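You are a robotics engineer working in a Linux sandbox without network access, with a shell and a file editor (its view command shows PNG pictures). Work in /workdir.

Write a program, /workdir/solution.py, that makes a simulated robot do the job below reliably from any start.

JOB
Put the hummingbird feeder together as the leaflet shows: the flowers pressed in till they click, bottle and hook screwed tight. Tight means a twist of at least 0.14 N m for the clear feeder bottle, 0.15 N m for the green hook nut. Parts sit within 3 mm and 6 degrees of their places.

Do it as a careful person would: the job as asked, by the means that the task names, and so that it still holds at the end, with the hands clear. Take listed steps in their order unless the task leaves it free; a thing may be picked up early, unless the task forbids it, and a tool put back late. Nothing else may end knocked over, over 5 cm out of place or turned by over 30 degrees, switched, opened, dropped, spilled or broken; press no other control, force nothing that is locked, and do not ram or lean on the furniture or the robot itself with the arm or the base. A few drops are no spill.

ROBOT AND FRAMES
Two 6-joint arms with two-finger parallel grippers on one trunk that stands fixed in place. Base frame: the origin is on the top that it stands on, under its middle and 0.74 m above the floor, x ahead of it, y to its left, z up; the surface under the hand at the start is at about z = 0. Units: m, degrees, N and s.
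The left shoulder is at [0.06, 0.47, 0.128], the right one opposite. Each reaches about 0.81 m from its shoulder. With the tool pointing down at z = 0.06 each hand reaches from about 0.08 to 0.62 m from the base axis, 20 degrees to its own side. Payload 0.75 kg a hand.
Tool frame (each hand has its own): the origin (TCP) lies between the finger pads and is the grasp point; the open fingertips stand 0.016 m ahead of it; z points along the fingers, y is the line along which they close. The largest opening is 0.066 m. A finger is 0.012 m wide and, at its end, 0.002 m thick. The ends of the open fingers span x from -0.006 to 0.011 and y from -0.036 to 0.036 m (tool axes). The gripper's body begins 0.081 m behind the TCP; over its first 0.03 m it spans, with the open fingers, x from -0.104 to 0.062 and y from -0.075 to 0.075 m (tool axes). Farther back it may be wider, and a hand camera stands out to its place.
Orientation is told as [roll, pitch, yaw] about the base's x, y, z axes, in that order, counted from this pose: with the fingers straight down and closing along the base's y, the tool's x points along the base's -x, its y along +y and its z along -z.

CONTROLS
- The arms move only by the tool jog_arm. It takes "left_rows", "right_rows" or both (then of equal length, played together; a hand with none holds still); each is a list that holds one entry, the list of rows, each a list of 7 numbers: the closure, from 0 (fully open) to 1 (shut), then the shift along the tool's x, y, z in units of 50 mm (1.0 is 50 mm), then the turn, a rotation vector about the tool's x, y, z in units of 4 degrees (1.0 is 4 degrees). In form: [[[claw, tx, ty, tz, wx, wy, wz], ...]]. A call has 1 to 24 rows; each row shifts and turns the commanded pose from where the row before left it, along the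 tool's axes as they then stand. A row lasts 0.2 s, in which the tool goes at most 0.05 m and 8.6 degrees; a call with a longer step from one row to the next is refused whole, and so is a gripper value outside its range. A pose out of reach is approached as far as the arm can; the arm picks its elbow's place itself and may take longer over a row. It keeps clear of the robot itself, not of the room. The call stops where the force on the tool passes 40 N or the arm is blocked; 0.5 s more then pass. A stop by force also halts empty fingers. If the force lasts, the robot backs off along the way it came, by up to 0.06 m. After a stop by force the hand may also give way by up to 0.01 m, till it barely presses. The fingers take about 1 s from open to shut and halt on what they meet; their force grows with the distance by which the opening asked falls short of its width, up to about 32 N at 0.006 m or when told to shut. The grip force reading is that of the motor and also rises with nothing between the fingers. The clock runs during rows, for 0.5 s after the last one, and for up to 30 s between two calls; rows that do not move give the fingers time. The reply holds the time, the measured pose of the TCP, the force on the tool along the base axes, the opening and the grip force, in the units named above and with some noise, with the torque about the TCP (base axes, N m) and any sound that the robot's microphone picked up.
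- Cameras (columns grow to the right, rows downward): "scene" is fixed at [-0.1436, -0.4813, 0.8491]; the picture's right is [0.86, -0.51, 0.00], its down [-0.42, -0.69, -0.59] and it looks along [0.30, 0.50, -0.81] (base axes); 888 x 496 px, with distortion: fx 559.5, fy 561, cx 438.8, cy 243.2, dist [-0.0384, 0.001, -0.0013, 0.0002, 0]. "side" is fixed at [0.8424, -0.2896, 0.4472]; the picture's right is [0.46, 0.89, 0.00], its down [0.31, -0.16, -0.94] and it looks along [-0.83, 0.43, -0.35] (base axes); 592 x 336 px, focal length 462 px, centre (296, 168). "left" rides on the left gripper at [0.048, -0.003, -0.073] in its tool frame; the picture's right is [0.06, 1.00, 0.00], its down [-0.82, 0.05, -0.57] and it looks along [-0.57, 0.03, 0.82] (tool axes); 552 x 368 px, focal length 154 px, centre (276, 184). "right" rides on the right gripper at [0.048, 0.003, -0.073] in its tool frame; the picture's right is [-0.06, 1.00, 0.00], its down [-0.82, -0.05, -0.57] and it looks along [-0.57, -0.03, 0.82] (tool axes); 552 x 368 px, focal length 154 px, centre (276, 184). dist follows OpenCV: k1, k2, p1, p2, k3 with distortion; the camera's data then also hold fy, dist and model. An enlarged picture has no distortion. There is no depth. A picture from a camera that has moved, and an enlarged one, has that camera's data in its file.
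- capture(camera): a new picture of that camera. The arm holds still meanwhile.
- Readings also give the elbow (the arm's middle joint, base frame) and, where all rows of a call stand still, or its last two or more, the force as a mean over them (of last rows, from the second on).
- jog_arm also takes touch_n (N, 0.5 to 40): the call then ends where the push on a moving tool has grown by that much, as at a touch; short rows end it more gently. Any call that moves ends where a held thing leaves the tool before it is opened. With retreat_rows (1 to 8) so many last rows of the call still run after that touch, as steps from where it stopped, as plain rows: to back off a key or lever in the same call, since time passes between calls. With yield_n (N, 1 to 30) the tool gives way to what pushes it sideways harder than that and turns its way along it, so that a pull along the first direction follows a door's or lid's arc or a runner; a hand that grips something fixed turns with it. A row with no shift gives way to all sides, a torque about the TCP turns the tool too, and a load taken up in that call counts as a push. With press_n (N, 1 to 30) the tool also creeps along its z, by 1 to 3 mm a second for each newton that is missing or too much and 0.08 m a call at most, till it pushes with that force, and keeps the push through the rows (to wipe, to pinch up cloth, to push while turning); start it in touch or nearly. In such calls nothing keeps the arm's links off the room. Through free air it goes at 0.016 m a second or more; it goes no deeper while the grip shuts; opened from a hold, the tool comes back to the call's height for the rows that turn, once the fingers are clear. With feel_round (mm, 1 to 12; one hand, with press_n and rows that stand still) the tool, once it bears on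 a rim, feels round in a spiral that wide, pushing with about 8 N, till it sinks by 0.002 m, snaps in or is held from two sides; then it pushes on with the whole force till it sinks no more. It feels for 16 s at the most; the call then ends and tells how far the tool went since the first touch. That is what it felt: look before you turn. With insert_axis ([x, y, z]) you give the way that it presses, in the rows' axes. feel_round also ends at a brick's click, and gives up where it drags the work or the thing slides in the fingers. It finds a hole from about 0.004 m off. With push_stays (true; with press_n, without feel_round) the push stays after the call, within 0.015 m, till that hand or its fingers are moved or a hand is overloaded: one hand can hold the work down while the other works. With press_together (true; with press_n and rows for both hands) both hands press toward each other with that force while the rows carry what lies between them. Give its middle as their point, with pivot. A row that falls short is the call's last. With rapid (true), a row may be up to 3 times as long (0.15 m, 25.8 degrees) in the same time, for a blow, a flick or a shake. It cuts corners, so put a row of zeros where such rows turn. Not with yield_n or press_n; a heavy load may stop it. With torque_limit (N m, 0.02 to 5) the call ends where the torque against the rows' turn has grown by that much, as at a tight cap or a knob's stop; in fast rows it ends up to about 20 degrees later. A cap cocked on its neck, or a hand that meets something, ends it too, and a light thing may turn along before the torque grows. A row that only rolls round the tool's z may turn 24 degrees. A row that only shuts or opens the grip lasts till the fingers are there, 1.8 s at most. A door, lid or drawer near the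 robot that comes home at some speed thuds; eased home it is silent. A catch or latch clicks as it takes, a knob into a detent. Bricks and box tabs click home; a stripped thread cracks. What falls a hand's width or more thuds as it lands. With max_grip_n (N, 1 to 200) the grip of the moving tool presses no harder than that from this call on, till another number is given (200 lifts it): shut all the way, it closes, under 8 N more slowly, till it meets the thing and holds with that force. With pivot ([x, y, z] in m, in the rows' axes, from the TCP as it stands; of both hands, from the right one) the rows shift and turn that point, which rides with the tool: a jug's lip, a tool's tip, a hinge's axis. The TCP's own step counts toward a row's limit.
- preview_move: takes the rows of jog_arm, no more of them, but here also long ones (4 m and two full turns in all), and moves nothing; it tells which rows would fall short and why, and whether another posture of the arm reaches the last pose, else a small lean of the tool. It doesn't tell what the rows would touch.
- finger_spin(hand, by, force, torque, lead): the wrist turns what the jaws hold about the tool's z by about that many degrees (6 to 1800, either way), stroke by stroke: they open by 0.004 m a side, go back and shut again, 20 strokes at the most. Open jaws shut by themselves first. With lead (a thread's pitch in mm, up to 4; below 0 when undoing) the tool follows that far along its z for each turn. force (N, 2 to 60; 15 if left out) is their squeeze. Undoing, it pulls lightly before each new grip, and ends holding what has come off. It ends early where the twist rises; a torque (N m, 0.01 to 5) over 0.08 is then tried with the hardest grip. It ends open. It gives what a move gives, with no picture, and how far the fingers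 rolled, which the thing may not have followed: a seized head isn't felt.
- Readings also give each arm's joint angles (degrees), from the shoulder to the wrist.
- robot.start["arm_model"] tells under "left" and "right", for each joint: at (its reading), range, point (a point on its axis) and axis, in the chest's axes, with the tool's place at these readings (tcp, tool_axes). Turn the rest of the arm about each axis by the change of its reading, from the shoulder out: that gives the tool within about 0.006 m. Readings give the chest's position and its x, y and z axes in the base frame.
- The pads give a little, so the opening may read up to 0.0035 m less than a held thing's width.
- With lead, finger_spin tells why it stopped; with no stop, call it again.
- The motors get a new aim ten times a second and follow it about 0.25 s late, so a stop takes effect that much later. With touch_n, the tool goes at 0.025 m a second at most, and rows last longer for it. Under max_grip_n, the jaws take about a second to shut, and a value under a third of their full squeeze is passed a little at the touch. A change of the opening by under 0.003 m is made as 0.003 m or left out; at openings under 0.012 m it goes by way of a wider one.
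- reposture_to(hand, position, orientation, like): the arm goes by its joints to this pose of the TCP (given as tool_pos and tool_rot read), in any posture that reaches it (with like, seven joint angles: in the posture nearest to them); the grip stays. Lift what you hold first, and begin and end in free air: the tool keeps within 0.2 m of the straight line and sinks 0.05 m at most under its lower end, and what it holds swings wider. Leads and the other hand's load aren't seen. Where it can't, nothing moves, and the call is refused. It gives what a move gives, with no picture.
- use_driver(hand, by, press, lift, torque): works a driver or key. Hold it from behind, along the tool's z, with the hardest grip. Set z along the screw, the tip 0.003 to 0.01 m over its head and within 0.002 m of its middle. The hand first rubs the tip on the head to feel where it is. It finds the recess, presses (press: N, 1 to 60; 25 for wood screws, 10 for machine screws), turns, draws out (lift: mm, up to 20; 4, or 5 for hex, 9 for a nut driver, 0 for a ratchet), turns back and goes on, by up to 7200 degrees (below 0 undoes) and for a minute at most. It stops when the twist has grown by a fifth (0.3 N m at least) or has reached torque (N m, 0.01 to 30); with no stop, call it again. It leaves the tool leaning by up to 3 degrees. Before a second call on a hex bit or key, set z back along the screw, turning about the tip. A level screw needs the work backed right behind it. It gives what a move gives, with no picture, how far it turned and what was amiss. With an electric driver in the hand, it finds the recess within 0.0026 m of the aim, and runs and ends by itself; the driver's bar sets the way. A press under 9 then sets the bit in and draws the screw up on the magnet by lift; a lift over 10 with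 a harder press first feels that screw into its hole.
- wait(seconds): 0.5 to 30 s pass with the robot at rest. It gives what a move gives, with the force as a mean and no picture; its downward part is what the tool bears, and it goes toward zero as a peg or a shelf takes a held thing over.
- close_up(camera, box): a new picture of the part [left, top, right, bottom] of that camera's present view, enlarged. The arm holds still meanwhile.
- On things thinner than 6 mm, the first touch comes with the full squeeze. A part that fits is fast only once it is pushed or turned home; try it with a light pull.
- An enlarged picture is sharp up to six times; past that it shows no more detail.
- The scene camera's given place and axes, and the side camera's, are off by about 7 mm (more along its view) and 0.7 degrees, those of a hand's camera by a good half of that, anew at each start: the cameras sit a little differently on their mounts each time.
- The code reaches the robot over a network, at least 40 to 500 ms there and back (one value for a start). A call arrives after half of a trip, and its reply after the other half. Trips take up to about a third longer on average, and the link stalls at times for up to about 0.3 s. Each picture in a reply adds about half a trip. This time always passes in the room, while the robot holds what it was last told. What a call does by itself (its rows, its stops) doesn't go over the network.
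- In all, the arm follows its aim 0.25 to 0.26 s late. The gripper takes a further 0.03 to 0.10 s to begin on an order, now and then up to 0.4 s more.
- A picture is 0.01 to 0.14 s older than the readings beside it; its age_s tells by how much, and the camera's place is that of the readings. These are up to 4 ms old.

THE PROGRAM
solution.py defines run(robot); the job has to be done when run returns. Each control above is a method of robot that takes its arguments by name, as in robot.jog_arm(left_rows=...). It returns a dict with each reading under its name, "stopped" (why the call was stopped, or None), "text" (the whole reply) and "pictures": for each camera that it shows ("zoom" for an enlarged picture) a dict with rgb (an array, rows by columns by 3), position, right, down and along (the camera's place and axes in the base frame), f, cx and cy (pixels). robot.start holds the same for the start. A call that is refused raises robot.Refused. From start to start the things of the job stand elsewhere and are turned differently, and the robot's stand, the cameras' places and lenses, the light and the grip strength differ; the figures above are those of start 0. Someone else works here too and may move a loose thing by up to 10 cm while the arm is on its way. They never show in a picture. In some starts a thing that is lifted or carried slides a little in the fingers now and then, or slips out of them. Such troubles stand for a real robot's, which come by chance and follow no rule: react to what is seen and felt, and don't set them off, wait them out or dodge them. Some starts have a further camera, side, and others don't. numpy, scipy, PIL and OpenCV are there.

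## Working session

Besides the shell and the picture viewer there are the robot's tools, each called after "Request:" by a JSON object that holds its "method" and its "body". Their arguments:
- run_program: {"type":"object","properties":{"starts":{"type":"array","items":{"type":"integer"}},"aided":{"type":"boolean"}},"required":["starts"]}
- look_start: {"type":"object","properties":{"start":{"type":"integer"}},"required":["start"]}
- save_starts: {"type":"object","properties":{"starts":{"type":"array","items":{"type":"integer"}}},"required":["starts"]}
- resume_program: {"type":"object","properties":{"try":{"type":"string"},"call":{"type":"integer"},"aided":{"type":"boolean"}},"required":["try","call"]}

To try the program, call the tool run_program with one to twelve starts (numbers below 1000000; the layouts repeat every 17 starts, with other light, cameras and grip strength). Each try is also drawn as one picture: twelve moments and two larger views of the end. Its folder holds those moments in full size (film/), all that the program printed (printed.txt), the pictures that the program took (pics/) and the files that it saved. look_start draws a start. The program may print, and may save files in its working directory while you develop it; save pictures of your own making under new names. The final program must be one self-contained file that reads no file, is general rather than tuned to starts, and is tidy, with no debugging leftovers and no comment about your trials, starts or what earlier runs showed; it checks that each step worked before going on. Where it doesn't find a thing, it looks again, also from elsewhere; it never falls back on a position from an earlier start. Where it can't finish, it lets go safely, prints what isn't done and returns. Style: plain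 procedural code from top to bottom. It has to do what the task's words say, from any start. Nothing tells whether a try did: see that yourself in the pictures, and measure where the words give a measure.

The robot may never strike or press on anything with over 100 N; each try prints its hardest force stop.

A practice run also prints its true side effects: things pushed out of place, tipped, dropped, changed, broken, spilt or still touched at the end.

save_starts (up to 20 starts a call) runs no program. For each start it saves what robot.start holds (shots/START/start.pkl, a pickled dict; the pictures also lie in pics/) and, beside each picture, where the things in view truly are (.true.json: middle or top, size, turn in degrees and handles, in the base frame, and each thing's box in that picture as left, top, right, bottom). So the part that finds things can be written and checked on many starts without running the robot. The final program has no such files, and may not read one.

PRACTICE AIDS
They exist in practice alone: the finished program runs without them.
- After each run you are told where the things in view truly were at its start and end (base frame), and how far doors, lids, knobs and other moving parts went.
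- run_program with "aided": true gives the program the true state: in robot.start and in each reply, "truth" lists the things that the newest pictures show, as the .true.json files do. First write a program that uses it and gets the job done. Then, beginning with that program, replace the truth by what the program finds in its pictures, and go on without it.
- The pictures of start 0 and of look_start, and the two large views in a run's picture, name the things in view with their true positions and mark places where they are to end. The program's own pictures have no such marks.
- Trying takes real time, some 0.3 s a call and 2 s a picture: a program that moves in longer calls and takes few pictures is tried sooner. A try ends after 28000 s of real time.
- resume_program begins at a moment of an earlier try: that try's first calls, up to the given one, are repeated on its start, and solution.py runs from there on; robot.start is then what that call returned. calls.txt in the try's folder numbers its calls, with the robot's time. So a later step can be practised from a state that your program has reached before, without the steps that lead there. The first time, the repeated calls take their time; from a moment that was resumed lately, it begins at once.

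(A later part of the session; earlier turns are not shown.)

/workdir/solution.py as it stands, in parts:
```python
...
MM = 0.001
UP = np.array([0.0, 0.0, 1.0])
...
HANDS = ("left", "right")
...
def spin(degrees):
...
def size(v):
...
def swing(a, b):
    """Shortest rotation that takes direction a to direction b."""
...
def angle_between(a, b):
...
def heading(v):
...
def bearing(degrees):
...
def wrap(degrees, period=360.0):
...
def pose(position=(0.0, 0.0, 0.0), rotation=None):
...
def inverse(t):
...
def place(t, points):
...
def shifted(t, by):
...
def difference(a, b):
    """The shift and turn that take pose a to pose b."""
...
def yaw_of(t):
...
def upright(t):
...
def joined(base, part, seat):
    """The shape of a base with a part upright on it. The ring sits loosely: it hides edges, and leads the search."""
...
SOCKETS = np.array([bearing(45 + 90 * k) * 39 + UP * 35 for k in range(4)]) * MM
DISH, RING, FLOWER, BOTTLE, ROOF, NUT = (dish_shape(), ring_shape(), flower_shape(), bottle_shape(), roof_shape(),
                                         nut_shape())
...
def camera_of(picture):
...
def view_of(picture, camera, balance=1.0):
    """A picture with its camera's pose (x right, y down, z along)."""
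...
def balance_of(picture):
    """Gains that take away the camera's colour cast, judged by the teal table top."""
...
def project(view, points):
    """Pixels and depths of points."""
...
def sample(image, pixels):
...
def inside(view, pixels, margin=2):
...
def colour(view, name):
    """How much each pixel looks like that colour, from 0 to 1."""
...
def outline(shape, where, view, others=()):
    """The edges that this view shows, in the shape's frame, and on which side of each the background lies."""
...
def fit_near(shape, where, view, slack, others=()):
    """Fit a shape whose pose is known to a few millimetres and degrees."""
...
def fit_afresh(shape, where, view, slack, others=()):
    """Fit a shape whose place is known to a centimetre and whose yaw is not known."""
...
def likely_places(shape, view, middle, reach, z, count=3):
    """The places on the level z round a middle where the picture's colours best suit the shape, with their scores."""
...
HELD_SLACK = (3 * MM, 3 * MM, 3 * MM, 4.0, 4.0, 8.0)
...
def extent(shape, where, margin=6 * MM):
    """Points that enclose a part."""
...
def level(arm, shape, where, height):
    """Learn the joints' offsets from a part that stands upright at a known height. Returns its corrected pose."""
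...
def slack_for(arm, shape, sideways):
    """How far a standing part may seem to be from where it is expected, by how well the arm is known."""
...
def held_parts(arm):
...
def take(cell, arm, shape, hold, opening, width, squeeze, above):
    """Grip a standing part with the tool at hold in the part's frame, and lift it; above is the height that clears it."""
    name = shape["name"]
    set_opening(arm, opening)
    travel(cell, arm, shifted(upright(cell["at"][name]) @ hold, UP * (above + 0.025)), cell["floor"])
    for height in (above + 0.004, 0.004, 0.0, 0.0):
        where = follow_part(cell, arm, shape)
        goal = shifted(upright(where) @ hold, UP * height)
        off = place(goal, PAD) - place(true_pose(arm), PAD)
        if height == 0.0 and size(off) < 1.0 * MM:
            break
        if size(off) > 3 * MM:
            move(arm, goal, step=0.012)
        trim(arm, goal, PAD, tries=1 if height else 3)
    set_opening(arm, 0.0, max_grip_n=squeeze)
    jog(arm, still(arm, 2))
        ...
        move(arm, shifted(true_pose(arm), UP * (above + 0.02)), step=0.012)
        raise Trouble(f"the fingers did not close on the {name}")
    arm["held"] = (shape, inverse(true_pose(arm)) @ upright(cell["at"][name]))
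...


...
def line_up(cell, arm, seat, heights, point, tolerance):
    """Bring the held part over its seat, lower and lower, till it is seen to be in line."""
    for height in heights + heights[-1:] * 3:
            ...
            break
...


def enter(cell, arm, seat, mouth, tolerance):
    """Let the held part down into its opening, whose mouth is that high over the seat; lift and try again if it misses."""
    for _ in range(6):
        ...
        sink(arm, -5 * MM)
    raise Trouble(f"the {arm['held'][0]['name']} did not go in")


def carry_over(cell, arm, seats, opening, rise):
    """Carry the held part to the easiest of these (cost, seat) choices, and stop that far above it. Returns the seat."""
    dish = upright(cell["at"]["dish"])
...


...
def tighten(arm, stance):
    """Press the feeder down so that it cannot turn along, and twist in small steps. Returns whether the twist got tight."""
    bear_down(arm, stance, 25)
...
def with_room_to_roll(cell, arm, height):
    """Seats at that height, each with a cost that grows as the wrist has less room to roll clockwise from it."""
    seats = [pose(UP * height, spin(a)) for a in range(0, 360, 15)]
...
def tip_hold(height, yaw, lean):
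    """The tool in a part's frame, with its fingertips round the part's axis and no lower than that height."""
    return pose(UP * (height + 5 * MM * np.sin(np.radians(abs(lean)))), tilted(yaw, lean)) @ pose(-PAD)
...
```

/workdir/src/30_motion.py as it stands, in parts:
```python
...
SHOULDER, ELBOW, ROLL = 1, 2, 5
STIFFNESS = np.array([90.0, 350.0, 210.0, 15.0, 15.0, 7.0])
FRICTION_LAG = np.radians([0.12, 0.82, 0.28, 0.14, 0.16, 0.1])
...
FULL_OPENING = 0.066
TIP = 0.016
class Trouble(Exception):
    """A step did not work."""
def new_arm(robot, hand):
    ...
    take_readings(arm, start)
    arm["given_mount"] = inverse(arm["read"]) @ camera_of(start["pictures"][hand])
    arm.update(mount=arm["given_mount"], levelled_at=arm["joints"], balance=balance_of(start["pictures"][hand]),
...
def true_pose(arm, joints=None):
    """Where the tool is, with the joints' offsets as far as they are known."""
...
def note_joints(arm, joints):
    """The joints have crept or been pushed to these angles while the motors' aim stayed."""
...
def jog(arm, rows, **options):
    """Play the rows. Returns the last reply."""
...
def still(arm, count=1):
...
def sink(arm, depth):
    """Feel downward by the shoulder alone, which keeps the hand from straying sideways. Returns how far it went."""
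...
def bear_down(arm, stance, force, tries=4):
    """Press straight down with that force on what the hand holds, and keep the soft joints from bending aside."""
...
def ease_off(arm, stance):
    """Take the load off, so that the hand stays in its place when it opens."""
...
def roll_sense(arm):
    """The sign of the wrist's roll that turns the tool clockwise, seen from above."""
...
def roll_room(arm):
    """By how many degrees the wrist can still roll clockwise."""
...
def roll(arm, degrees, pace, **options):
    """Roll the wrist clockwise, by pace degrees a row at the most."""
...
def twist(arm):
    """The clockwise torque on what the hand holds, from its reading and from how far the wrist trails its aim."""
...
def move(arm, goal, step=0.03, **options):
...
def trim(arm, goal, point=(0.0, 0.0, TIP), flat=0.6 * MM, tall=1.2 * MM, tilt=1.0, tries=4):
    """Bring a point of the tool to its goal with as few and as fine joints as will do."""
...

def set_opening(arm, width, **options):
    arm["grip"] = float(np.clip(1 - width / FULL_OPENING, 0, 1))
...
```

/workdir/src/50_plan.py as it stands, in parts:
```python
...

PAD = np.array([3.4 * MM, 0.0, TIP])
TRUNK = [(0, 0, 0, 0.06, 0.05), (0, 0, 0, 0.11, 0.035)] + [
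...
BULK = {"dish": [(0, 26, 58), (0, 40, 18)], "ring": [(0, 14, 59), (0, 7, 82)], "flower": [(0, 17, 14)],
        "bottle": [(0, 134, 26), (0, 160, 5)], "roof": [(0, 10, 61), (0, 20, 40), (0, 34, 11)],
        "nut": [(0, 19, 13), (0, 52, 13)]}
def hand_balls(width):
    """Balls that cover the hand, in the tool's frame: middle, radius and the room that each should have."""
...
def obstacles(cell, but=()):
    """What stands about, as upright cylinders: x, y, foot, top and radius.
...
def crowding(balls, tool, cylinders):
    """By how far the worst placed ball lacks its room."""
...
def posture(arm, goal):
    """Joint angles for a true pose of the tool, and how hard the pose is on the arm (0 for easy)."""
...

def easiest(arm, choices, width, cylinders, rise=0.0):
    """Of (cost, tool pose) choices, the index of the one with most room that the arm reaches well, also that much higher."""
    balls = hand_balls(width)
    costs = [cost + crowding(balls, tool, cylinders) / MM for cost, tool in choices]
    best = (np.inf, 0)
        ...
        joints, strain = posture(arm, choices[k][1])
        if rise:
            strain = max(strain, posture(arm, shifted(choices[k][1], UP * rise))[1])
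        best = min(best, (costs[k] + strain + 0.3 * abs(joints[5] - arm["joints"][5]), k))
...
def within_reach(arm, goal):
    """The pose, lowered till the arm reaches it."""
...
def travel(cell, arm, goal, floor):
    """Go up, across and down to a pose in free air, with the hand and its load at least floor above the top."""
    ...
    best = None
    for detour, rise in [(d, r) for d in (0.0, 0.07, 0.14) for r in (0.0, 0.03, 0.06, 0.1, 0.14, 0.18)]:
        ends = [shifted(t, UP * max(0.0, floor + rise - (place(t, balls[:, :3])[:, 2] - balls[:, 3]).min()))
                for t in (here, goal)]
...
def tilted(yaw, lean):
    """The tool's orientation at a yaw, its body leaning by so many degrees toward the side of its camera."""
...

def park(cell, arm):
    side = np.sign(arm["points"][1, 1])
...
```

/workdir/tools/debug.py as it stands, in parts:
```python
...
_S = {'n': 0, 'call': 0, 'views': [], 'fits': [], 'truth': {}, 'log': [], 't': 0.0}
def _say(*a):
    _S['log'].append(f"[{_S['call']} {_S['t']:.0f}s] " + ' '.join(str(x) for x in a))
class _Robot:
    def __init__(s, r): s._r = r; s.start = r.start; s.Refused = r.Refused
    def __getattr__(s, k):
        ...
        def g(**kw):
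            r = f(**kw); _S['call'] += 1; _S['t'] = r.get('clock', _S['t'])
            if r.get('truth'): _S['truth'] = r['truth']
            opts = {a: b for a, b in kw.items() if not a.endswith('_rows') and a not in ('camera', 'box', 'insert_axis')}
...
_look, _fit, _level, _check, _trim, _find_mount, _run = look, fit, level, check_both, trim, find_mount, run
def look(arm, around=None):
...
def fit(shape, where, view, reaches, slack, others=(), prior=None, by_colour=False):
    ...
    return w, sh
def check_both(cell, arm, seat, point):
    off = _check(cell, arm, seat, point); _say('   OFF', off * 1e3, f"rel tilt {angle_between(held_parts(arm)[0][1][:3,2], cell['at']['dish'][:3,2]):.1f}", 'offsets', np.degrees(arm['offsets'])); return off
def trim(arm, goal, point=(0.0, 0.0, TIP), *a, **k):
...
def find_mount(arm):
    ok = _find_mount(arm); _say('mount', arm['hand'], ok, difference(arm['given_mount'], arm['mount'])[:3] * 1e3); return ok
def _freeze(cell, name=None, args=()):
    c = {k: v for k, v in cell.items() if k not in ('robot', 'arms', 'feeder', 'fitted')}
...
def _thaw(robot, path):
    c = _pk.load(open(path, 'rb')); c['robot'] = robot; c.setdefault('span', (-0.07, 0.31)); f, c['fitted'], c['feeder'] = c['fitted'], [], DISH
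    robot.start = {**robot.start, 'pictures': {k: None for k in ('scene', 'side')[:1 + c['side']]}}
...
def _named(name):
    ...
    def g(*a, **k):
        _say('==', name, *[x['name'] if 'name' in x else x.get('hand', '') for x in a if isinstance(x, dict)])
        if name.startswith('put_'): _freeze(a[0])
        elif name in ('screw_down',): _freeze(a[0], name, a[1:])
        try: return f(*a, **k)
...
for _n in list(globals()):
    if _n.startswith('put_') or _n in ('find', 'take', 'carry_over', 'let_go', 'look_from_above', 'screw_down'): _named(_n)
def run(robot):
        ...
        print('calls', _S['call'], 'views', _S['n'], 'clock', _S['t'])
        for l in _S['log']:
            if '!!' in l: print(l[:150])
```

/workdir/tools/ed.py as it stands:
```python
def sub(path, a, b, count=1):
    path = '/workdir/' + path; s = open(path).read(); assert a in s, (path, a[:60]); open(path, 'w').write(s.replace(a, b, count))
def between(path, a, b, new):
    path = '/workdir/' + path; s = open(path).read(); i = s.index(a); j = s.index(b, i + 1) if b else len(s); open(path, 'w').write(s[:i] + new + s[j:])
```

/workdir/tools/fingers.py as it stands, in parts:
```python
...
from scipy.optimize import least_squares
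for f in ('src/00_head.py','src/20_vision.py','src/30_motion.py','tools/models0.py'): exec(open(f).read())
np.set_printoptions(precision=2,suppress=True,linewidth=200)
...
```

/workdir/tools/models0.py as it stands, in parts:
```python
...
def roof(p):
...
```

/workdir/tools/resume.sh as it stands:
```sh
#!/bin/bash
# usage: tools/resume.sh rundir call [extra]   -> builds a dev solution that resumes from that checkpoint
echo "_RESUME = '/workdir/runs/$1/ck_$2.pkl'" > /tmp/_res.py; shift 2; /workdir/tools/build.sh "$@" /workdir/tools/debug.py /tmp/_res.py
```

View /workdir/pics/a.png

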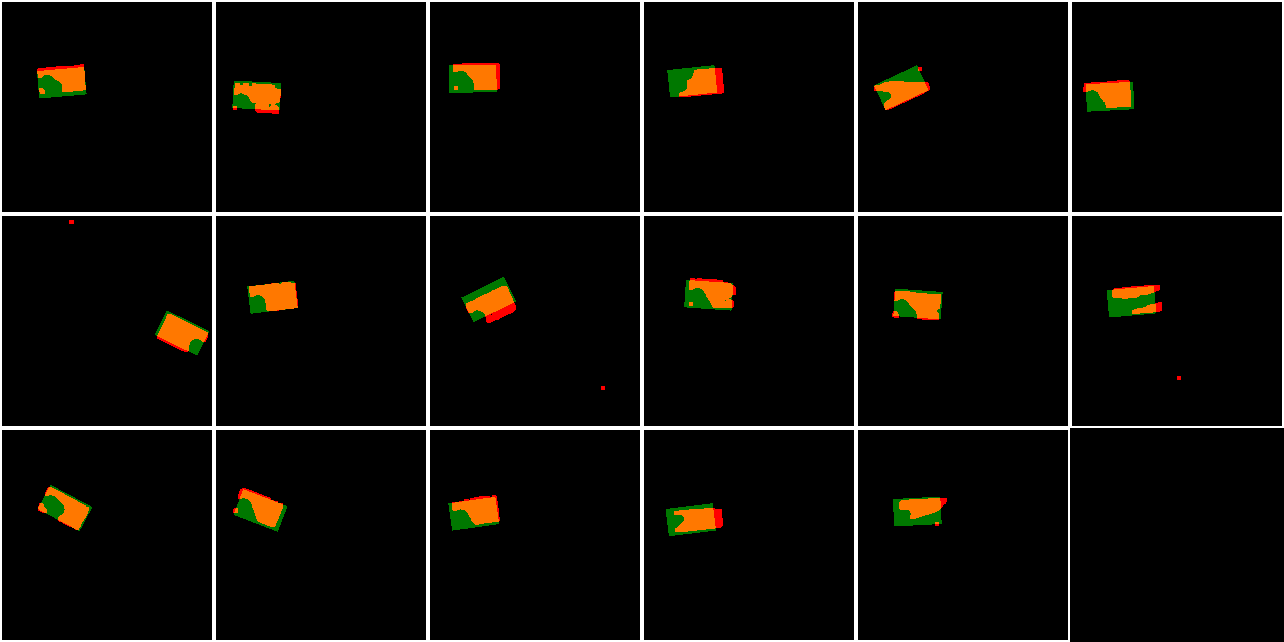

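```bash
cd /workdir; cp -r src /tmp/src_bak4; python3 - <<'E'
exec(open('/workdir/tools/ed.py').read())
sub('src/30_motion.py','[90.0, 350.0, 210.0, 15.0, 15.0, 7.0]','[90.0, 370.0, 260.0, 30.0, 30.0, 6.5]')
between('src/30_motion.py','def set_opening',None,'''def set_opening(arm, width):
    arm["grip"] = float(np.clip(1 - width / FULL_OPENING, 0, 1))
    before = arm["joints"]
    jog(arm, still(arm))
    now, arm["joints"] = arm["joints"], before
    note_joints(arm, now)


def touch_down(arm, depth):
    """Feel downward by about that far, or till the hand or its load rests on something. Returns how far it went."""
    gone = 0.0
    for _ in range(3 + int(depth / (4 * MM))):
        if arm["force"][2] > 4.0 or gone > depth - MM:
            break
        gone += sink(arm, np.clip(depth - gone, 3 * MM, 5 * MM))
    return gone
''')
between('src/50_plan.py','def park(',None,'''def rise(arm, height):
    move(arm, within_reach(arm, shifted(true_pose(arm), UP * height)), step=0.012)


def park(cell, arm):
    side = np.sign(arm["points"][1, 1])
    travel(cell, arm, pose((0.2, 0.36 * side, 0.28), tilted(-20 * side, 0)), HIGH)
    if cell["working"] == arm["hand"]:
        cell["working"] = None


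def call_up(cell, arm):
    """Make this arm the working one; the other gets out of its way."""
    if cell["working"] not in (None, arm["hand"]):
        park(cell, cell["arms"][cell["working"]])
    cell["working"] = arm["hand"]
    return arm


def stretch(arm, point):
    """How far a point is from the arm's shoulder, seen from above."""
    return np.linalg.norm(np.asarray(point)[..., :2] - arm["points"][1, :2], axis=-1)


def nearest_arm(cell, point):
    return min(cell["arms"].values(), key=lambda arm: stretch(arm, point))
''')
sub('src/50_plan.py','PAD = np','HIGH, LOW = 0.19, 0.045\nPAD = np')
sub('src/50_plan.py','for detour, rise in [','for detour, extra in [')
sub('src/50_plan.py','floor + rise -','floor + extra -')
sub('src/50_plan.py','def easiest(arm, choices, width, cylinders, rise=0.0):','def easiest(arm, choices, width, cylinders, lift=0.0):')
sub('src/50_plan.py','''    costs = [cost + crowding(balls, tool, cylinders) / MM for cost, tool in choices]''','''    costs = [cost + max(crowding(balls, shifted(tool, UP * up), cylinders) for up in {0.0, lift / 2, lift}) / MM
             for cost, tool in choices]''')
sub('src/50_plan.py','''        if rise:
            strain = max(strain, posture(arm, shifted(choices[k][1], UP * rise))[1])''','''        if lift:
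            strain = max(strain, posture(arm, shifted(choices[k][1], UP * lift))[1])''')
E
cat > src/60_find.py <<'E'

# ---------------------------------------------------------------- finding parts

GOOD_FIT = {"dish": 0.5, "ring": 0.45, "flower": 0.5, "bottle": 0.4, "roof": 0.55, "nut": 0.5}
SWEEP = [(0.2, 0.0), (0.15, -0.2), (0.15, 0.2), (0.3, -0.15), (0.3, 0.15), (0.05, -0.3), (0.05, 0.3)]
MAP_PITCH = 5 * MM
MAP = np.stack(np.meshgrid(np.arange(-0.1, 0.45, MAP_PITCH), np.arange(-0.45, 0.45, MAP_PITCH), [0.0]), -1)[:, :, 0]


def taken(cell, shape, point):
    """Whether this place belongs to another part of the same colour, or to the robot."""
    others = {"roof": [("dish", 0.08)], "flower": [("dish", 0.062)], "nut": [("ring", 0.09), ("dish", 0.09)],
              "dish": [("roof", 0.05)]}.get(shape["name"], [])
    return size(point[:2]) < 0.06 or any(size(cell["at"][name][:2, 3] - point[:2]) < radius
                                         for name, radius in others if name in cell["at"])


def sightings(cell, shape, pictures):
    """Places where the fixed cameras' pictures seem to show a part, the likeliest first."""
    found = []
    for picture in pictures:
        view = view_of(picture, camera_of(picture), balance_of(picture))
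        for score, point in likely_places(shape, view, (0.15, 0.0), 0.42, shape["rest"], 8 if shape is FLOWER else 4):
            if score > 0.35 and not taken(cell, shape, point):
                share = fit_afresh(shape, pose(point), view, (0.02, 0.02, 0.01, 1, 1, 20))[1]
                found.append((score + share, point))
    return [point for merit, point in sorted(found, key=lambda entry: -entry[0])]


def fixed_pictures(cell):
    if cell["working"]:
        park(cell, cell["arms"][cell["working"]])
    return [cell["robot"].capture(camera=name)["pictures"][name]
            for name in ("scene", "side") if name in cell["robot"].start["pictures"]]


def spot(arm, shape, where, view, afresh=False, others=()):
    """Fit a standing part in a view. Returns its pose, or None if it is not there."""
    others = held_parts(arm) + list(others)
    found, share = fit_near(shape, where, view, slack_for(arm, shape, 0.01), others)
    if afresh or share < GOOD_FIT[shape["name"]] + 0.2:
        again = fit_afresh(shape, upright(where), view, slack_for(arm, shape, 0.02), others)
        if again[1] > share + 0.02:
            found, share = again
    if share < GOOD_FIT[shape["name"]] or abs(found[2, 3] - shape["rest"]) > 0.03:
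        return None
    found = level(arm, shape, found, shape["rest"])
    view["camera"] = true_pose(arm) @ arm["mount"]
    return found


def measure(arm, shape, where, afresh=False):
    """Fit a standing part in a new close view."""
    return spot(arm, shape, where, look(arm, extent(shape, where, 14 * MM if afresh else 8 * MM)), afresh)


def overview(cell, arm):
    """A whole view from the hand's camera. Notes where it shows the top bare."""
    view = look(arm)
    pixels, depth = project(view, MAP)
    bare, wood = [inside(view, pixels) & (depth > 0.02) & (sample(colour(view, tint), pixels) > 0.5) for tint in ("table", "wood")]
    cell["bare"] = (cell["bare"] | bare) & ~wood
    return view


def look_from_above(cell, arm, shape, point):
    """Search round a place with the hand's camera. Returns the part's pose or None."""
    middle = np.r_[point[:2], shape["rest"] + shape["solids"][:, 3].max()]
    distance = 0.07 if middle[2] > 0.1 else 0.16
    choices = [(0.1 * lean, pose(middle, tilted(yaw, lean)) @ pose((-0.01, 0, -distance)))
               for yaw in range(0, 360, 30) for lean in (0, 20, 40)]
    travel(cell, arm, choices[easiest(arm, choices, arm["width"], obstacles(cell))][1], 0.12)
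    places = likely_places(shape, overview(cell, arm), point, 0.135, shape["rest"], 8 if shape is FLOWER else 3)
    places = [(score - size(at[:2] - point[:2]), at) for score, at in places if score > 0.3 and not taken(cell, shape, at)]
    for _, at in sorted(places, key=lambda entry: -entry[0])[:3]:
        where = measure(arm, shape, pose(at), afresh=True)
        if where is not None:
            return where
    return None


def find(cell, shape, arm=None):
    """Find a standing part: where it was last seen, then where the fixed cameras show it, then all over the top."""
    name = shape["name"]
    for stage in range(3):
        if stage == 0:
            points = [cell["at"][name][:3, 3]] if name in cell["at"] else []
        elif stage == 1:
            points = sightings(cell, shape, fixed_pictures(cell))[:3]
        else:
            points = [np.array(point) for point in SWEEP]
        for point in points:
            seeker = arm if arm and stretch(arm, point) < 0.66 else nearest_arm(cell, point)
            where = look_from_above(cell, call_up(cell, seeker), shape, point)
            if where is not None:
                cell["at"][name] = where
                return where
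    raise Trouble(f"the {name} was not found")


def follow_part(cell, arm, shape):
    """Measure a standing part again."""
    where = measure(arm, shape, cell["at"][shape["name"]])
    if where is None:
        raise Trouble(f"the {shape['name']} is no longer where it stood")
    cell["at"][shape["name"]] = where
    return where


def measure_held(arm, view):
    """Fit the held part in a view."""
    shape, hold = arm["held"]
    tool = view["camera"] @ inverse(arm["mount"])
    where, share = fit(shape, tool @ hold, view, (3, 1.5, 1), HELD_SLACK)
    if share < GOOD_FIT[shape["name"]] + 0.15:
        wide = (0.01, 0.01, 0.01, 10.0, 10.0, 15.0)
        again = fit(shape, tool @ hold, view, (12, 6, 3), wide, by_colour=True)[0]
        where, share = max((where, share), fit(shape, again, view, (3, 1.5, 1), wide), key=lambda entry: entry[1])
    if share < GOOD_FIT[shape["name"]]:
        raise Trouble(f"the {shape['name']} is not in the hand as it was gripped")
    arm["held"] = (shape, inverse(tool) @ where)


def check_held(arm):
    measure_held(arm, look(arm, extent(*held_parts(arm)[0])))


def check_both(cell, arm, seat):
    """Fit the held part and the feeder in one view. Returns how far the part is from its seat (in the dish's frame)."""
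    view = look(arm, np.vstack([extent(cell["feeder"], cell["at"]["dish"]), extent(*held_parts(arm)[0])]))
    measure_held(arm, view)
    dish = spot(arm, cell["feeder"], cell["at"]["dish"], view)
    if dish is None:
        raise Trouble("the dish is no longer where it stood")
    cell["at"]["dish"] = dish
    return held_parts(arm)[0][1][:3, 3] - (dish @ seat)[:3, 3]


def inspect(cell, arm, shape, seat):
    """Look for a part about that seat on the feeder. Returns its pose in the dish's frame, or None."""
    dish = cell["at"]["dish"]
    view = look(arm, np.vstack([extent(cell["feeder"], dish), extent(shape, dish @ seat)]))
    dish = spot(arm, cell["feeder"], dish, view, others=[(shape, dish @ seat)])
    if dish is None:
        raise Trouble("the dish is no longer where it stood")
    cell["at"]["dish"] = dish
    where, share = fit(shape, dish @ seat, view, (4, 2, 1.2, 1), (1.5 * MM, 1.5 * MM, 4 * MM, 3, 3, 10), [(cell["feeder"], dish)])
    return inverse(dish) @ where if share > GOOD_FIT[shape["name"]] else None


def in_place(found, seat):
    return found is not None and size(found[:3, 3] - seat[:3, 3]) < 2.2 * MM and angle_between(found[:3, 2], UP) < 4.5
E
cat > src/65_handle.py <<'E'


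# ---------------------------------------------------------------- handling parts

# How wide the fingers open for a part, how wide it is between them, and how far they sink round it.
GRIPS = {"dish": (0.048, 0.035, 0.016), "ring": (0.016, 0.006, 0.016), "flower": (0.04, 0.026, 0.009),
         "bottle": (FULL_OPENING, 0.051, 0.07), "roof": (0.04, 0.0215, 0.014), "nut": (0.04, 0.024, 0.02)}
BOTTLE_GRIP, NUT_GRIP = 0.105, 0.0205


def tip_hold(height, yaw, lean):
    """The tool in a part's frame, with its fingertips round the part's axis and no lower than that height."""
    return pose(UP * (height + 5 * MM * np.sin(np.radians(abs(lean)))), tilted(yaw, lean)) @ pose(-PAD)


def axial_holds(height, yaws):
    """Holds in which the wrist rolls about the part's axis."""
    return [(0.0, pose(UP * height, tilted(yaw, 0))) for yaw in yaws]


def take(cell, arm, shape, holds, grip=None):
    """Grip a standing part with the easiest of these (cost, tool in the part's frame) holds, and lift it."""
    name = shape["name"]
    opening, width, above = grip or GRIPS[name]
    choices = [(cost, upright(cell["at"][name]) @ hold) for cost, hold in holds]
    cylinders = obstacles(cell, [name] + [part["name"] for part, _ in cell["fitted"] if name == "dish"])
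    k = easiest(arm, choices, opening, cylinders, above + 0.025)
    if crowding(hand_balls(opening) * [1, 1, 1, 1, 0], choices[k][1], cylinders[cylinders[:, 4] < 1]) > 3 * MM:
        raise Trouble(f"there is no room to grip the {name}")
    set_opening(arm, opening)
    travel(cell, arm, within_reach(arm, shifted(choices[k][1], UP * (above + 0.025))), LOW)
    for height in (above + 0.004, 0.004, 0.0, 0.0):
        goal = shifted(upright(follow_part(cell, arm, shape)) @ holds[k][1], UP * height)
        off = place(goal, PAD) - place(true_pose(arm), PAD)
        if height == 0.0 and size(off[:2]) < 1.2 * MM and abs(off[2]) < 1.5 * MM:
            break
        if size(off) > 4 * MM:
            move(arm, goal, step=0.012)
        trim(arm, goal, PAD, *((1.5 * MM, 2.5 * MM) if height else (0.8 * MM, 1.2 * MM)), tries=2 if height else 5)
    set_opening(arm, 0.0)
    jog(arm, still(arm, 2))
    if abs(arm["width"] - width) > 4 * MM:
        let_go(arm, opening, above + 0.02)
        raise Trouble(f"the fingers did not close on the {name}")
    stood = cell["at"].pop(name)
    arm.update(held=(shape, inverse(true_pose(arm)) @ upright(stood)), held_width=arm["width"], taken_at=stood)
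    move(arm, within_reach(arm, shifted(true_pose(arm), UP * 0.022)), step=0.006)
    check_held(arm)


def fetch(cell, shape, holds):
    """Find a part and take it with the arm that is nearest to it, unless a hand holds it already. Returns that arm."""
    for arm in cell["arms"].values():
        if arm["held"] and arm["held"][0] is shape:
            return call_up(cell, arm)
    arm = nearest_arm(cell, find(cell, shape)[:3, 3])
    if arm["hand"] != cell["working"]:
        find(cell, shape, arm)
    take(cell, arm, shape, holds)
    return arm


def let_go(arm, opening, height):
    set_opening(arm, opening)
    arm["held"] = None
    rise(arm, height)


def put_down(cell, arm, point):
    """Stand the held part on the bare top."""
    shape, hold = arm["held"]
    opening, _, above = GRIPS[shape["name"]]
    choices = [(0.0, pose(point, spin(yaw)) @ inverse(hold)) for yaw in range(0, 360, 15)]
    goal = choices[easiest(arm, choices, opening, obstacles(cell, ("dish",) * (shape is cell["feeder"])), 0.03)][1]
    travel(cell, arm, shifted(goal, UP * 0.008), 0.025)
    check_held(arm)
    touch_down(arm, held_parts(arm)[0][1][2, 3] + 4 * MM)
    ease_off(arm, true_pose(arm))
    cell["at"][shape["name"]] = held_parts(arm)[0][1]
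    let_go(arm, opening, above + 0.02)


def aim_over(cell, arm, seat, height, tolerance, tries):
    """Bring the held part that high over its seat (in the dish's frame)."""
    goal = shifted(cell["at"]["dish"] @ seat, UP * height) @ inverse(arm["held"][1])
    lead = arm["held"][1][:3, 3]
    if size(place(goal, lead) - place(true_pose(arm), lead)) > 4 * MM:
        move(arm, goal, step=0.012)
    trim(arm, goal, lead, flat=tolerance, tall=1.6 * MM, tries=tries)


def line_up(cell, arm, seat, heights, tolerance):
    """Bring the held part over its seat, lower and lower, till it is seen to be in line."""
    for height in heights + heights[-1:] * 3:
        last = height == heights[-1]
        aim_over(cell, arm, seat, height, tolerance * (0.8 if last else 1.5), 7 if last else 2)
        off = check_both(cell, arm, seat)
        if last and size(off[:2]) < tolerance:
            break
    return off


def enter(cell, arm, seat, mouth, tolerance):
    """Let the held part down into its opening, whose mouth is that high over the seat; lift and try again if it misses."""
    for _ in range(6):
        off = line_up(cell, arm, seat, [mouth + 3 * MM], tolerance)
        touch_down(arm, off[2] - mouth + 4 * MM)
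        off = check_both(cell, arm, seat)
        if off[2] < mouth - 1.6 * MM:
            return off
        sink(arm, -5 * MM)
    raise Trouble(f"the {arm['held'][0]['name']} did not go in")


def carry_over(cell, arm, seats, height):
    """Carry the held part to the easiest of these (cost, seat) choices, and stop that far above it. Returns the seat."""
    choices = [(cost, upright(cell["at"]["dish"]) @ seat @ inverse(arm["held"][1])) for cost, seat in seats]
    k = easiest(arm, choices, GRIPS[arm["held"][0]["name"]][0], obstacles(cell), height)
    travel(cell, arm, within_reach(arm, shifted(choices[k][1], UP * height)), LOW)
    check_both(cell, arm, seats[k][1])
    return seats[k][1]


def add_to_feeder(cell, shape, seat):
    cell["fitted"].append((shape, seat))
    cell["feeder"] = joined(cell["feeder"], shape, seat)


# ---------------------------------------------------------------- screwing

TIGHT = 0.23


def with_room_to_roll(cell, arm, height):
    """Seats at that height, each with a cost that grows as the wrist has less room to roll clockwise from it."""
    seats = [pose(UP * height, spin(yaw)) for yaw in range(0, 360, 15)]
    tools = [upright(cell["at"]["dish"]) @ seat @ inverse(arm["held"][1]) for seat in seats]
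    return [(6 * roll_sense(arm) * posture(arm, tool)[0][ROLL], seat) for tool, seat in zip(tools, seats)]


def regrip(arm, degrees, height, beside=0.0):
    """Open, roll the wrist and grip the part on the feeder anew, along its axis and at that height over its foot."""
    shape, where = held_parts(arm)[0]
    set_opening(arm, GRIPS[shape["name"]][0])
    roll(arm, degrees, 16)
    goal = pose(where[:3, 3] + UP * height, tilted(heading(-true_pose(arm)[:3, 0]), 0)) @ pose((-beside, 0, 0))
    if size(difference(true_pose(arm), goal)[:3]) > 4 * MM:
        move(arm, goal, step=0.008)
    trim(arm, goal, flat=1.4 * MM, tall=1.8 * MM, tilt=1.3, tries=5)
    set_opening(arm, 0.0)
    arm.update(held=(shape, inverse(true_pose(arm)) @ where), held_width=arm["width"])


def run_down(cell, arm, seat, grip_height, force):
    """Turn the held part clockwise, stroke by stroke, till it is felt and seen to have met its seat."""
    before = np.inf
    for _ in range(7):
        stance, met = true_pose(arm), False
        while roll_room(arm) > 30 and not met:
            bear_down(arm, stance, force, 2)
            met = roll(arm, min(roll_room(arm), 130), 6, torque_limit=0.08)["stopped"] or twist(arm) > 0.12
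        ease_off(arm, stance)
        height = check_both(cell, arm, seat)[2]
        if height < 1.5 * MM and (met or height > before - 0.7 * MM):
            return
        before = height
        regrip(arm, roll_room(arm) - 335, grip_height)
    raise Trouble(f"the {arm['held'][0]['name']} did not screw down")


def tighten(arm, force):
    """Press the feeder down so that it cannot turn along, and twist in small steps. Returns whether the twist got tight."""
    stance, tight = true_pose(arm), False
    bear_down(arm, stance, force)
    for _ in range(24):
        if tight or roll_room(arm) < 3:
            break
        roll(arm, min(roll_room(arm), 2.0 if twist(arm) > 0.14 else 4.0), 1.5)
        tight = twist(arm) > TIGHT and arm["moment"][2] > 0.85 * TIGHT
        bear_down(arm, stance, force, 0 if tight else 1)
    ease_off(arm, stance)
    return tight


# ---------------------------------------------------------------- making room to work

# How far from an arm's shoulder the feeder may stand for that arm to fit each part.
WORKING_REACH = {"ring": 0.63, "flower": 0.56, "bottle": 0.55, "roof": 0.595, "nut": 0.512}
NUT_CLEARANCE = 0.155


def room_on_top(cell, but):
    """For each place of the map, how far the bare top reaches round it once these parts are gone."""
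    bare = cell["bare"].copy()
    for name, where in cell["at"].items():
        distance = np.linalg.norm(MAP[..., :2] - where[:2, 3], axis=-1)
        radius = 0.082 if name == "dish" else max(row[2] for row in BULK[name]) * MM
        bare = bare | (distance < radius + 0.012) if name in but else bare & (distance > radius)
    bare = cv2.morphologyEx(np.uint8(bare), cv2.MORPH_CLOSE, np.ones((3, 3)))
    return cv2.distanceTransform(np.pad(bare, 1), cv2.DIST_L2, 5)[1:-1, 1:-1] * MAP_PITCH


def unfitness(cell, points):
    """By how much the feeder would stand amiss at these places for the arms to fit the parts that are left."""
    lacks = [stretch(nearest_arm(cell, cell["at"][name][:3, 3]), points) - reach
             for name, reach in WORKING_REACH.items() if name in cell["at"]]
    lacks += [0.125 - np.linalg.norm(points[..., :2], axis=-1), points[..., 0] - cell["span"][1] + 0.06]
    return np.max(lacks, axis=0)


def best_place(costs):
    return MAP[np.unravel_index(costs.argmin(), costs.shape)]


def move_feeder(cell):
    """Stand the feeder where the arms can work on it."""
    arm = nearest_arm(cell, cell["at"]["dish"][:3, 3])
    stood = find(cell, cell["feeder"], arm)[:3, 3]
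    if unfitness(cell, stood) <= 0:
        return
    lack = np.maximum(unfitness(cell, MAP) + 0.008, 0) + np.maximum(0.092 - room_on_top(cell, ("dish", "nut")), 0)
    point = best_place(np.linalg.norm(MAP - stood, axis=-1) + 20 * lack)
    if "nut" in cell["at"] and size(cell["at"]["nut"][:2, 3] - point[:2]) < 0.11:
        move_nut(cell, [point, stood])
        find(cell, cell["feeder"], arm)
    fitted = [shape for shape, _ in cell["fitted"]]
    if any(shape is ROOF for shape in fitted):
        holds, grip = [(0.1 * lean, tip_hold(NUT_SEAT + 2.5 * MM, yaw, lean)) for yaw in range(0, 360, 30) for lean in (0, 20)], (0.03, 0.007, 0.012)
    elif any(shape is BOTTLE for shape in fitted):
        holds, grip = axial_holds(BOTTLE_SEAT + BOTTLE_GRIP, range(0, 360, 30)), GRIPS["bottle"]
    else:
        holds, grip = [(0.0, tip_hold(30 * MM, yaw, 0)) for yaw in range(0, 360, 90)], GRIPS["dish"]
    take(cell, arm, cell["feeder"], holds, grip)
    put_down(cell, arm, point, grip)


def move_nut(cell, feeder_places):
    """Stand the nut where a hand can come straight down on it past the roof."""
    holds = [(0.1 * abs(lean), tip_hold(4 * MM, yaw, lean)) for yaw in range(0, 360, 30) for lean in (0, 20, 35, -20)]
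    arm = fetch(cell, NUT, holds)
    lack = np.maximum(0.045 - room_on_top(cell, ()), 0) + np.maximum(stretch(arm, MAP) - 0.47, 0)
    lack += np.maximum(MAP[..., 0] - cell["span"][1] + 0.04, 0)
    keep_off = [(point, NUT_CLEARANCE + 0.02) for point in feeder_places] + [(np.zeros(3), 0.15), (arm["points"][1], 0.26)]
    keep_off += [(cell["at"]["bottle"][:3, 3], 0.13)] if "bottle" in cell["at"] else []
    for point, distance in keep_off:
        lack += np.maximum(distance - np.linalg.norm(MAP[..., :2] - point[:2], axis=-1), 0)
    put_down(cell, arm, best_place(np.linalg.norm(MAP - arm["taken_at"][:3, 3], axis=-1) + 20 * lack))


def make_room(cell):
    if any(arm["held"] for arm in cell["arms"].values()):
        return
    if unfitness(cell, cell["at"]["dish"][:3, 3]) > 0:
        move_feeder(cell)
    if "nut" in cell["at"] and size(cell["at"]["nut"][:2, 3] - cell["at"]["dish"][:2, 3]) < NUT_CLEARANCE:
        move_nut(cell, [cell["at"]["dish"][:3, 3]])
E
python3 - <<'E'
exec(open('/workdir/tools/ed.py').read())
sub('src/65_handle.py','def put_down(cell, arm, point):','def put_down(cell, arm, point, grip=None):')
sub('src/65_handle.py','opening, _, above = GRIPS[shape["name"]]','opening, _, above = grip or GRIPS[shape["name"]]')
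sub('src/65_handle.py','obstacles(cell, ("dish",) * (shape is cell["feeder"])), 0.03)','obstacles(cell), 0.03)')
E
cat > src/70_steps.py <<'E'


# ---------------------------------------------------------------- the leaflet's steps

RING_SEAT, FLOWER_DEPTH, BOTTLE_SEAT, ROOF_SEAT, NUT_SEAT = 6 * MM, 8 * MM, 27.7 * MM, 141.7 * MM, 175.5 * MM
COLLAR_TOP, STUD_TIP = 40 * MM, 187.7 * MM


def put_ring(cell):
    holds = [(0.0, pose(bearing(a) * 0.079 + UP * MM, tilted(a + side, 0)) @ pose(-PAD))
             for a in range(15, 360, 30) for side in (90, -90)]
    find(cell, cell["feeder"], nearest_arm(cell, cell["at"].get("ring", cell["at"]["dish"])[:3, 3]))
    arm = fetch(cell, RING, holds)
    seat = carry_over(cell, arm, [(0.0, pose(UP * RING_SEAT, spin(90 * k))) for k in range(4)], 0.055)
    off = line_up(cell, arm, seat, [0.036, 0.024, 0.011, 0.004], 1.0 * MM)
    touch_down(arm, off[2])
    ease_off(arm, true_pose(arm))
    let_go(arm, 0.014, 0.06)
    cell["at"]["ring"] = cell["at"]["dish"] @ seat
    found = inspect(cell, arm, RING, seat)
    if not in_place(found, seat):
        raise Trouble("the ring does not lie on the dish's flange")
    del cell["at"]["ring"]
    add_to_feeder(cell, RING, seat)


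def press_till_click(arm, forces):
    """Press harder and harder till a click is heard. Returns whether it was."""
    stance = true_pose(arm)
    for force in forces:
        bear_down(arm, stance, force, 2)
    ease_off(arm, stance)
    clicked, arm["heard"] = "snap" in arm["heard"], ""
    return clicked


def press_flower(cell, arm, seat):
    """Press a flower that stands in its socket home with the shut fingertips. Returns whether it clicked."""
    holds = [tip_hold(0.026, yaw, 0) for yaw in range(0, 360, 30)]
    hold = holds[easiest(arm, [(0.0, cell["at"]["dish"] @ seat @ hold) for hold in holds], 0.0, obstacles(cell), 0.02)]
    set_opening(arm, 0.0)
    travel(cell, arm, shifted(cell["at"]["dish"] @ seat @ hold, UP * 0.012), LOW)
    inspect(cell, arm, FLOWER, seat)
    move(arm, cell["at"]["dish"] @ seat @ hold, step=0.008)
    trim(arm, cell["at"]["dish"] @ seat @ hold, PAD, 1.2 * MM, 2 * MM)
    touch_down(arm, 0.009)
    clicked = press_till_click(arm, (10, 18, 25, 30, 33))
    rise(arm, 0.03)
    set_opening(arm, GRIPS["flower"][0])
    return clicked


def put_flower(cell):
    socket = SOCKETS[len(cell["fitted"]) - 1]
    holds = [(0.12 * abs(lean), tip_hold(9.8 * MM, a, lean)) for a in range(18, 360, 36) for lean in (0, 10, -10, 20, -20)]
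    arm = fetch(cell, FLOWER, holds)
    if len(cell["fitted"]) < 4:
        cell["at"]["flower"] = arm["taken_at"]
    seat = carry_over(cell, arm, [(0.0, pose(socket - UP * FLOWER_DEPTH, spin(a))) for a in range(0, 360, 15)], 0.03)
    arm["heard"] = ""
    off = enter(cell, arm, seat, FLOWER_DEPTH, 0.8 * MM)
    touch_down(arm, off[2])
    seat = pose(seat[:3, 3], spin(yaw_of(inverse(cell["at"]["dish"]) @ held_parts(arm)[0][1])))
    clicked = press_till_click(arm, (9, 15))
    let_go(arm, 0.036, 0.03)
    if not clicked:
        clicked = press_flower(cell, arm, seat)
    found = inspect(cell, arm, FLOWER, seat)
    if not clicked or not in_place(found, seat):
        raise Trouble("the flower did not click home")
    add_to_feeder(cell, FLOWER, pose(seat[:3, 3], spin(yaw_of(found))))


def put_bottle(cell):
    arm = fetch(cell, BOTTLE, axial_holds(BOTTLE_GRIP, range(0, 360, 15)))
    seat = carry_over(cell, arm, with_room_to_roll(cell, arm, BOTTLE_SEAT), 0.035)
    off = enter(cell, arm, seat, COLLAR_TOP - BOTTLE_SEAT, 0.9 * MM)
    touch_down(arm, off[2] - 4 * MM)
    for _ in range(3):
        run_down(cell, arm, seat, BOTTLE_GRIP, 14)
        if roll_room(arm) < 90:
            regrip(arm, -180, BOTTLE_GRIP)
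        if tighten(arm, 20):
            break
    else:
        raise Trouble("the bottle did not get tight")
    let_go(arm, FULL_OPENING, 0.08)
    if not in_place(inspect(cell, arm, BOTTLE, seat), seat):
        raise Trouble("the bottle is not down on its seat")
    add_to_feeder(cell, BOTTLE, seat)


def stud_tip(cell, arm):
    """Where the tip of the fitted bottle's stud is seen to be from here."""
    where = upright(cell["at"]["dish"]) @ pose(UP * BOTTLE_SEAT)
    view = look(arm, extent(BOTTLE, where)[BOTTLE["edges"][::3, 2] > 0.08])
    found, share = fit(BOTTLE, where, view, (5, 2.5, 1.5, 1), (0.01, 0.01, 2 * MM, 0.4, 0.4, 1.0), held_parts(arm))
    if share < 0.55:
        raise Trouble("the bottle is no longer where it stood")
    return place(found, UP * (STUD_TIP - BOTTLE_SEAT))


def rehearse_roof(cell, arm):
    """The roof will hide the stud, so learn with the empty hand how a look from beside differs from one from above."""
    dish = upright(find(cell, cell["feeder"], arm))
    over = dish @ pose(UP * (STUD_TIP + 8 * MM))
    ways = [(yaw, lean) for yaw in range(0, 360, 20) for lean in (0, 12, 24, -12, -24, 36)]
    choices = [(0.1 * abs(lean), over @ tip_hold(22.5 * MM, yaw, lean)) for yaw, lean in ways]
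    k = easiest(arm, choices, 0.04, obstacles(cell), 0.01)
    above, lean = choices[k][1], ways[k][1]
    choices = []
    for aside in [bearing(angle) * 0.11 for angle in range(0, 360, 30)]:
        view = {**arm["wide"], "camera": shifted(above, aside) @ arm["mount"]}
        seen = outline(BOTTLE, dish @ pose(UP * BOTTLE_SEAT), view, [(ROOF, shifted(over, aside))])
        near_trunk = max(0.0, 0.11 - size(over[:2, 3] + aside[:2])) / MM
        choices.append((near_trunk - 0.1 * np.sum(seen["points"][:, 2] > 0.1), shifted(above, aside)))
    beside = choices[easiest(arm, choices, 0.04, obstacles(cell))][1]
    set_opening(arm, GRIPS["roof"][0])
    travel(cell, arm, shifted(above, -UP * 0.022), HIGH)
    follow_part(cell, arm, cell["feeder"])
    tip = stud_tip(cell, arm)
    move(arm, above)
    move(arm, beside)
    return {"lean": lean, "beside": beside, "offsets": arm["offsets"], "drift": tip - stud_tip(cell, arm)}


def put_roof(cell):
    arm = nearest_arm(cell, cell["at"]["roof"][:3, 3])
    rehearsal = rehearse_roof(cell, arm)
    fetch(cell, ROOF, [(0.0, tip_hold(22.5 * MM, yaw, rehearsal["lean"])) for yaw in range(0, 360, 20)])
    arm["offsets"] = rehearsal["offsets"]
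    travel(cell, arm, rehearsal["beside"], LOW)
    tip = stud_tip(cell, arm) + rehearsal["drift"]
    for k, aside in enumerate([np.zeros(3)] + [bearing(120 * k + 60 * (k // 3)) * 1.7 * MM for k in range(6)]):
        check_held(arm)
        mouth = place(arm["held"][1], UP * 17 * MM)
        goal = pose(tip + aside + UP * 4 * MM, swing(held_parts(arm)[0][1][:3, 2], UP) @ true_pose(arm)[:3, :3]) @ pose(-mouth)
        if k == 0:
            move(arm, shifted(goal, UP * 0.021))
            move(arm, goal, step=0.012)
        trim(arm, goal, mouth, 0.7 * MM, 1.6 * MM, tries=8)
        touch_down(arm, place(true_pose(arm), mouth)[2] - tip[2] + 7 * MM)
        if place(true_pose(arm), mouth)[2] < tip[2] - 4 * MM:
            break
        sink(arm, -6 * MM)
    else:
        raise Trouble("the roof did not go onto the stud")
    move(arm, shifted(true_pose(arm), UP * (ROOF_SEAT + 6 * MM - held_parts(arm)[0][1][2, 3])), step=0.004)
    touch_down(arm, held_parts(arm)[0][1][2, 3] - ROOF_SEAT + 2 * MM)
    ease_off(arm, true_pose(arm))
    let_go(arm, GRIPS["roof"][0], 0.03)
    seat = pose(UP * ROOF_SEAT)
    where = pose(tip - UP * (STUD_TIP - ROOF_SEAT))
    found, share = fit(ROOF, where, look(arm, extent(ROOF, where)), (6, 3, 1.5, 1), (5 * MM, 5 * MM, 5 * MM, 4, 4, 1))
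    if share < GOOD_FIT["roof"] or abs(found[2, 3] - where[2, 3]) > 2.5 * MM or angle_between(found[:3, 2], UP) > 4:
        raise Trouble("the roof does not rest on the bottle")
    add_to_feeder(cell, ROOF, seat)


def put_nut(cell):
    arm = fetch(cell, NUT, axial_holds(NUT_GRIP, [a + b for a in (0, 180) for b in range(-45, 46, 15)]))
    seat = carry_over(cell, arm, with_room_to_roll(cell, arm, NUT_SEAT), 0.025)
    off = enter(cell, arm, seat, STUD_TIP - NUT_SEAT, 0.8 * MM)
    touch_down(arm, off[2] - 5 * MM)
    screw_nut(cell, arm, seat)


def screw_nut(cell, arm, seat):
    run_down(cell, arm, seat, NUT_GRIP, 11)
    for _ in range(3):
        across = wrap(heading(true_pose(arm)[:3, 0]) - yaw_of(held_parts(arm)[0][1]), 180)
        regrip(arm, across - 180 * (roll_room(arm) - across < 110), TIP + 21.5 * MM, 2 * MM)
        if tighten(arm, 24):
            break
        check_held(arm)
    else:
        raise Trouble("the nut did not get tight")
    seat = pose(seat[:3, 3], spin(yaw_of(inverse(cell["at"]["dish"]) @ held_parts(arm)[0][1])))
    let_go(arm, GRIPS["nut"][0], 0.02)
    found = inspect(cell, arm, NUT, seat)
    rise(arm, 0.03)
    if not in_place(found, seat):
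        raise Trouble("the nut is not down on the roof")
    add_to_feeder(cell, NUT, seat)


# ---------------------------------------------------------------- the job

def set_up(robot):
    cell = {"robot": robot, "arms": {hand: new_arm(robot, hand) for hand in HANDS}, "working": None, "at": {}, "fitted": [],
            "feeder": DISH, "span": (-0.5, 0.8), "bare": np.zeros(MAP.shape[:2], bool)}
    for arm in sorted(cell["arms"].values(), key=lambda arm: -arm["read"][1, 3] * np.sign(arm["points"][1, 1])):
        move(arm, within_reach(arm, shifted(true_pose(arm), UP * max(0.0, 0.3 - arm["read"][2, 3]))), rest=0)
        park(cell, arm)
        find_mount(arm)
        arm["balance"] = balance_of(robot.capture(camera=arm["hand"])["pictures"][arm["hand"]])
    return cell


def survey(cell):
    """Find the parts, and how far forward and back they stand."""
    pictures = fixed_pictures(cell)
    for shape in (DISH, RING, ROOF, FLOWER, NUT, BOTTLE):
        for point in sightings(cell, shape, pictures)[:1]:
            cell["at"][shape["name"]] = pose(point)
    cell["span"] = (-0.07, 0.3)
    if "flower" in cell["at"]:
        cell["at"].setdefault("bottle", cell["at"]["flower"])
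    for shape in (BOTTLE, NUT):
        find(cell, shape)
    find(cell, DISH, cell["arms"][cell["working"]])


def recover(cell):
    """Get the working hand clear after a step has failed."""
    if not cell["working"]:
        return
    arm = cell["arms"][cell["working"]]
    jog(arm, still(arm, 2))
    if arm["held"] and arm["width"] < arm["held_width"] - 3 * MM:
        cell["at"][arm["held"][0]["name"]] = pose(held_parts(arm)[0][1][:3, 3] * [1, 1, 0])
        arm["held"] = None
    if not arm["held"]:
        set_opening(arm, max(arm["width"], 0.03))
    rise(arm, 0.05)


def carry_out(cell, step):
    """Try a step till it has worked. Returns whether it has."""
    for _ in range(3):
        try:
            if step is not survey:
                make_room(cell)
            step(cell)
            return True
        except (Trouble, cell["robot"].Refused) as trouble:
            print(f"Trouble: {trouble}.")
            recover(cell)
    return False


STEPS = [put_ring] + [put_flower] * 4 + [put_bottle, put_roof, put_nut]


def assemble(cell):
    for step in STEPS[len(cell["fitted"]):]:
        if not carry_out(cell, step):
            print("Not done:", step.__name__)
            break
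    if cell["working"]:
        park(cell, cell["arms"][cell["working"]])


def run(robot):
    cell = set_up(robot)
    if carry_out(cell, survey):
        assemble(cell)
E
python3 - <<'E'
exec(open('/workdir/tools/ed.py').read())
sub('src/70_steps.py','STEPS = [put_ring] + [put_flower] * 4 + [put_bottle, put_roof, put_nut]\n\n\n','')
sub('src/70_steps.py','for step in STEPS[len(cell["fitted"]):]:','for step in ([put_ring] + [put_flower] * 4 + [put_bottle, put_roof, put_nut])[len(cell["fitted"]):]:')
sub('tools/debug.py','def check_both(cell, arm, seat, point):\n    off = _check(cell, arm, seat, point)','def check_both(cell, arm, seat):\n    off = _check(cell, arm, seat)')
sub('tools/debug.py',"if name.startswith('put_'): _freeze(a[0])","if name.startswith('put_') and name != 'put_down': _freeze(a[0])")
sub('tools/debug.py',"('screw_down',)","('screw_nut',)")
sub('tools/debug.py',"'look_from_above', 'screw_down')","'look_from_above', 'screw_nut', 'move_nut', 'move_feeder', 'recover', 'press_flower', 'tighten', 'regrip', 'rehearse_roof')")
sub('tools/debug.py',"c.setdefault('span', (-0.07, 0.31));","c.setdefault('span', (-0.07, 0.31)); c.setdefault('working', 'right'); c.setdefault('bare', np.ones(MAP.shape[:2], bool));")
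sub('tools/debug.py',"if r.get('truth'): _S['truth'] = r['truth']","if r.get('truth'): _S['truth'] = r['truth']; _track(r['truth'])")
sub('tools/debug.py',"class _Robot:","""def _track(T):
    K = _S.setdefault('known', {})
    for t in T:
        c = np.array(t['centre']); old = K.setdefault(t['name'], [])
        if not any(size(c - o) < .006 for o in old):
            _say('   TRUTH', t['name'], c * 1e3, 'yaw', t.get('yaw'), 'tilt', t.get('tilt'))
            if 'flower' in t['name']: old.append(c)
            else: old[:] = [c]
class _Robot:""")
sub('tools/debug.py',"def _freeze(","""_inspect = inspect
def inspect(cell, arm, shape, seat):
    f = _inspect(cell, arm, shape, seat); _say('   INSPECT', shape['name'], None if f is None else ((f[:3, 3] - seat[:3, 3]) * 1e3, round(angle_between(f[:3, 2], UP), 1))); return f
def _freeze(""")
sub('tools/debug.py',"""        for l in _S['log']:
            if '!!' in l: print(l[:150])""","")
import pickle
c=pickle.load(open('/workdir/runs/016_start0/ck_517.pkl','rb')); c['_entry']=('screw_nut',c['_entry'][1][:2]); c['at'].pop('flower',None); c['arms']['right']['held_width']=.024
pickle.dump(c,open('/workdir/runs/016_start0/ck_517.pkl','wb'))
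E
tools/resume.sh 016_start0 517; python3 -m pyflakes solution.py 2>/dev/null | head
```

```text
built 1741
```

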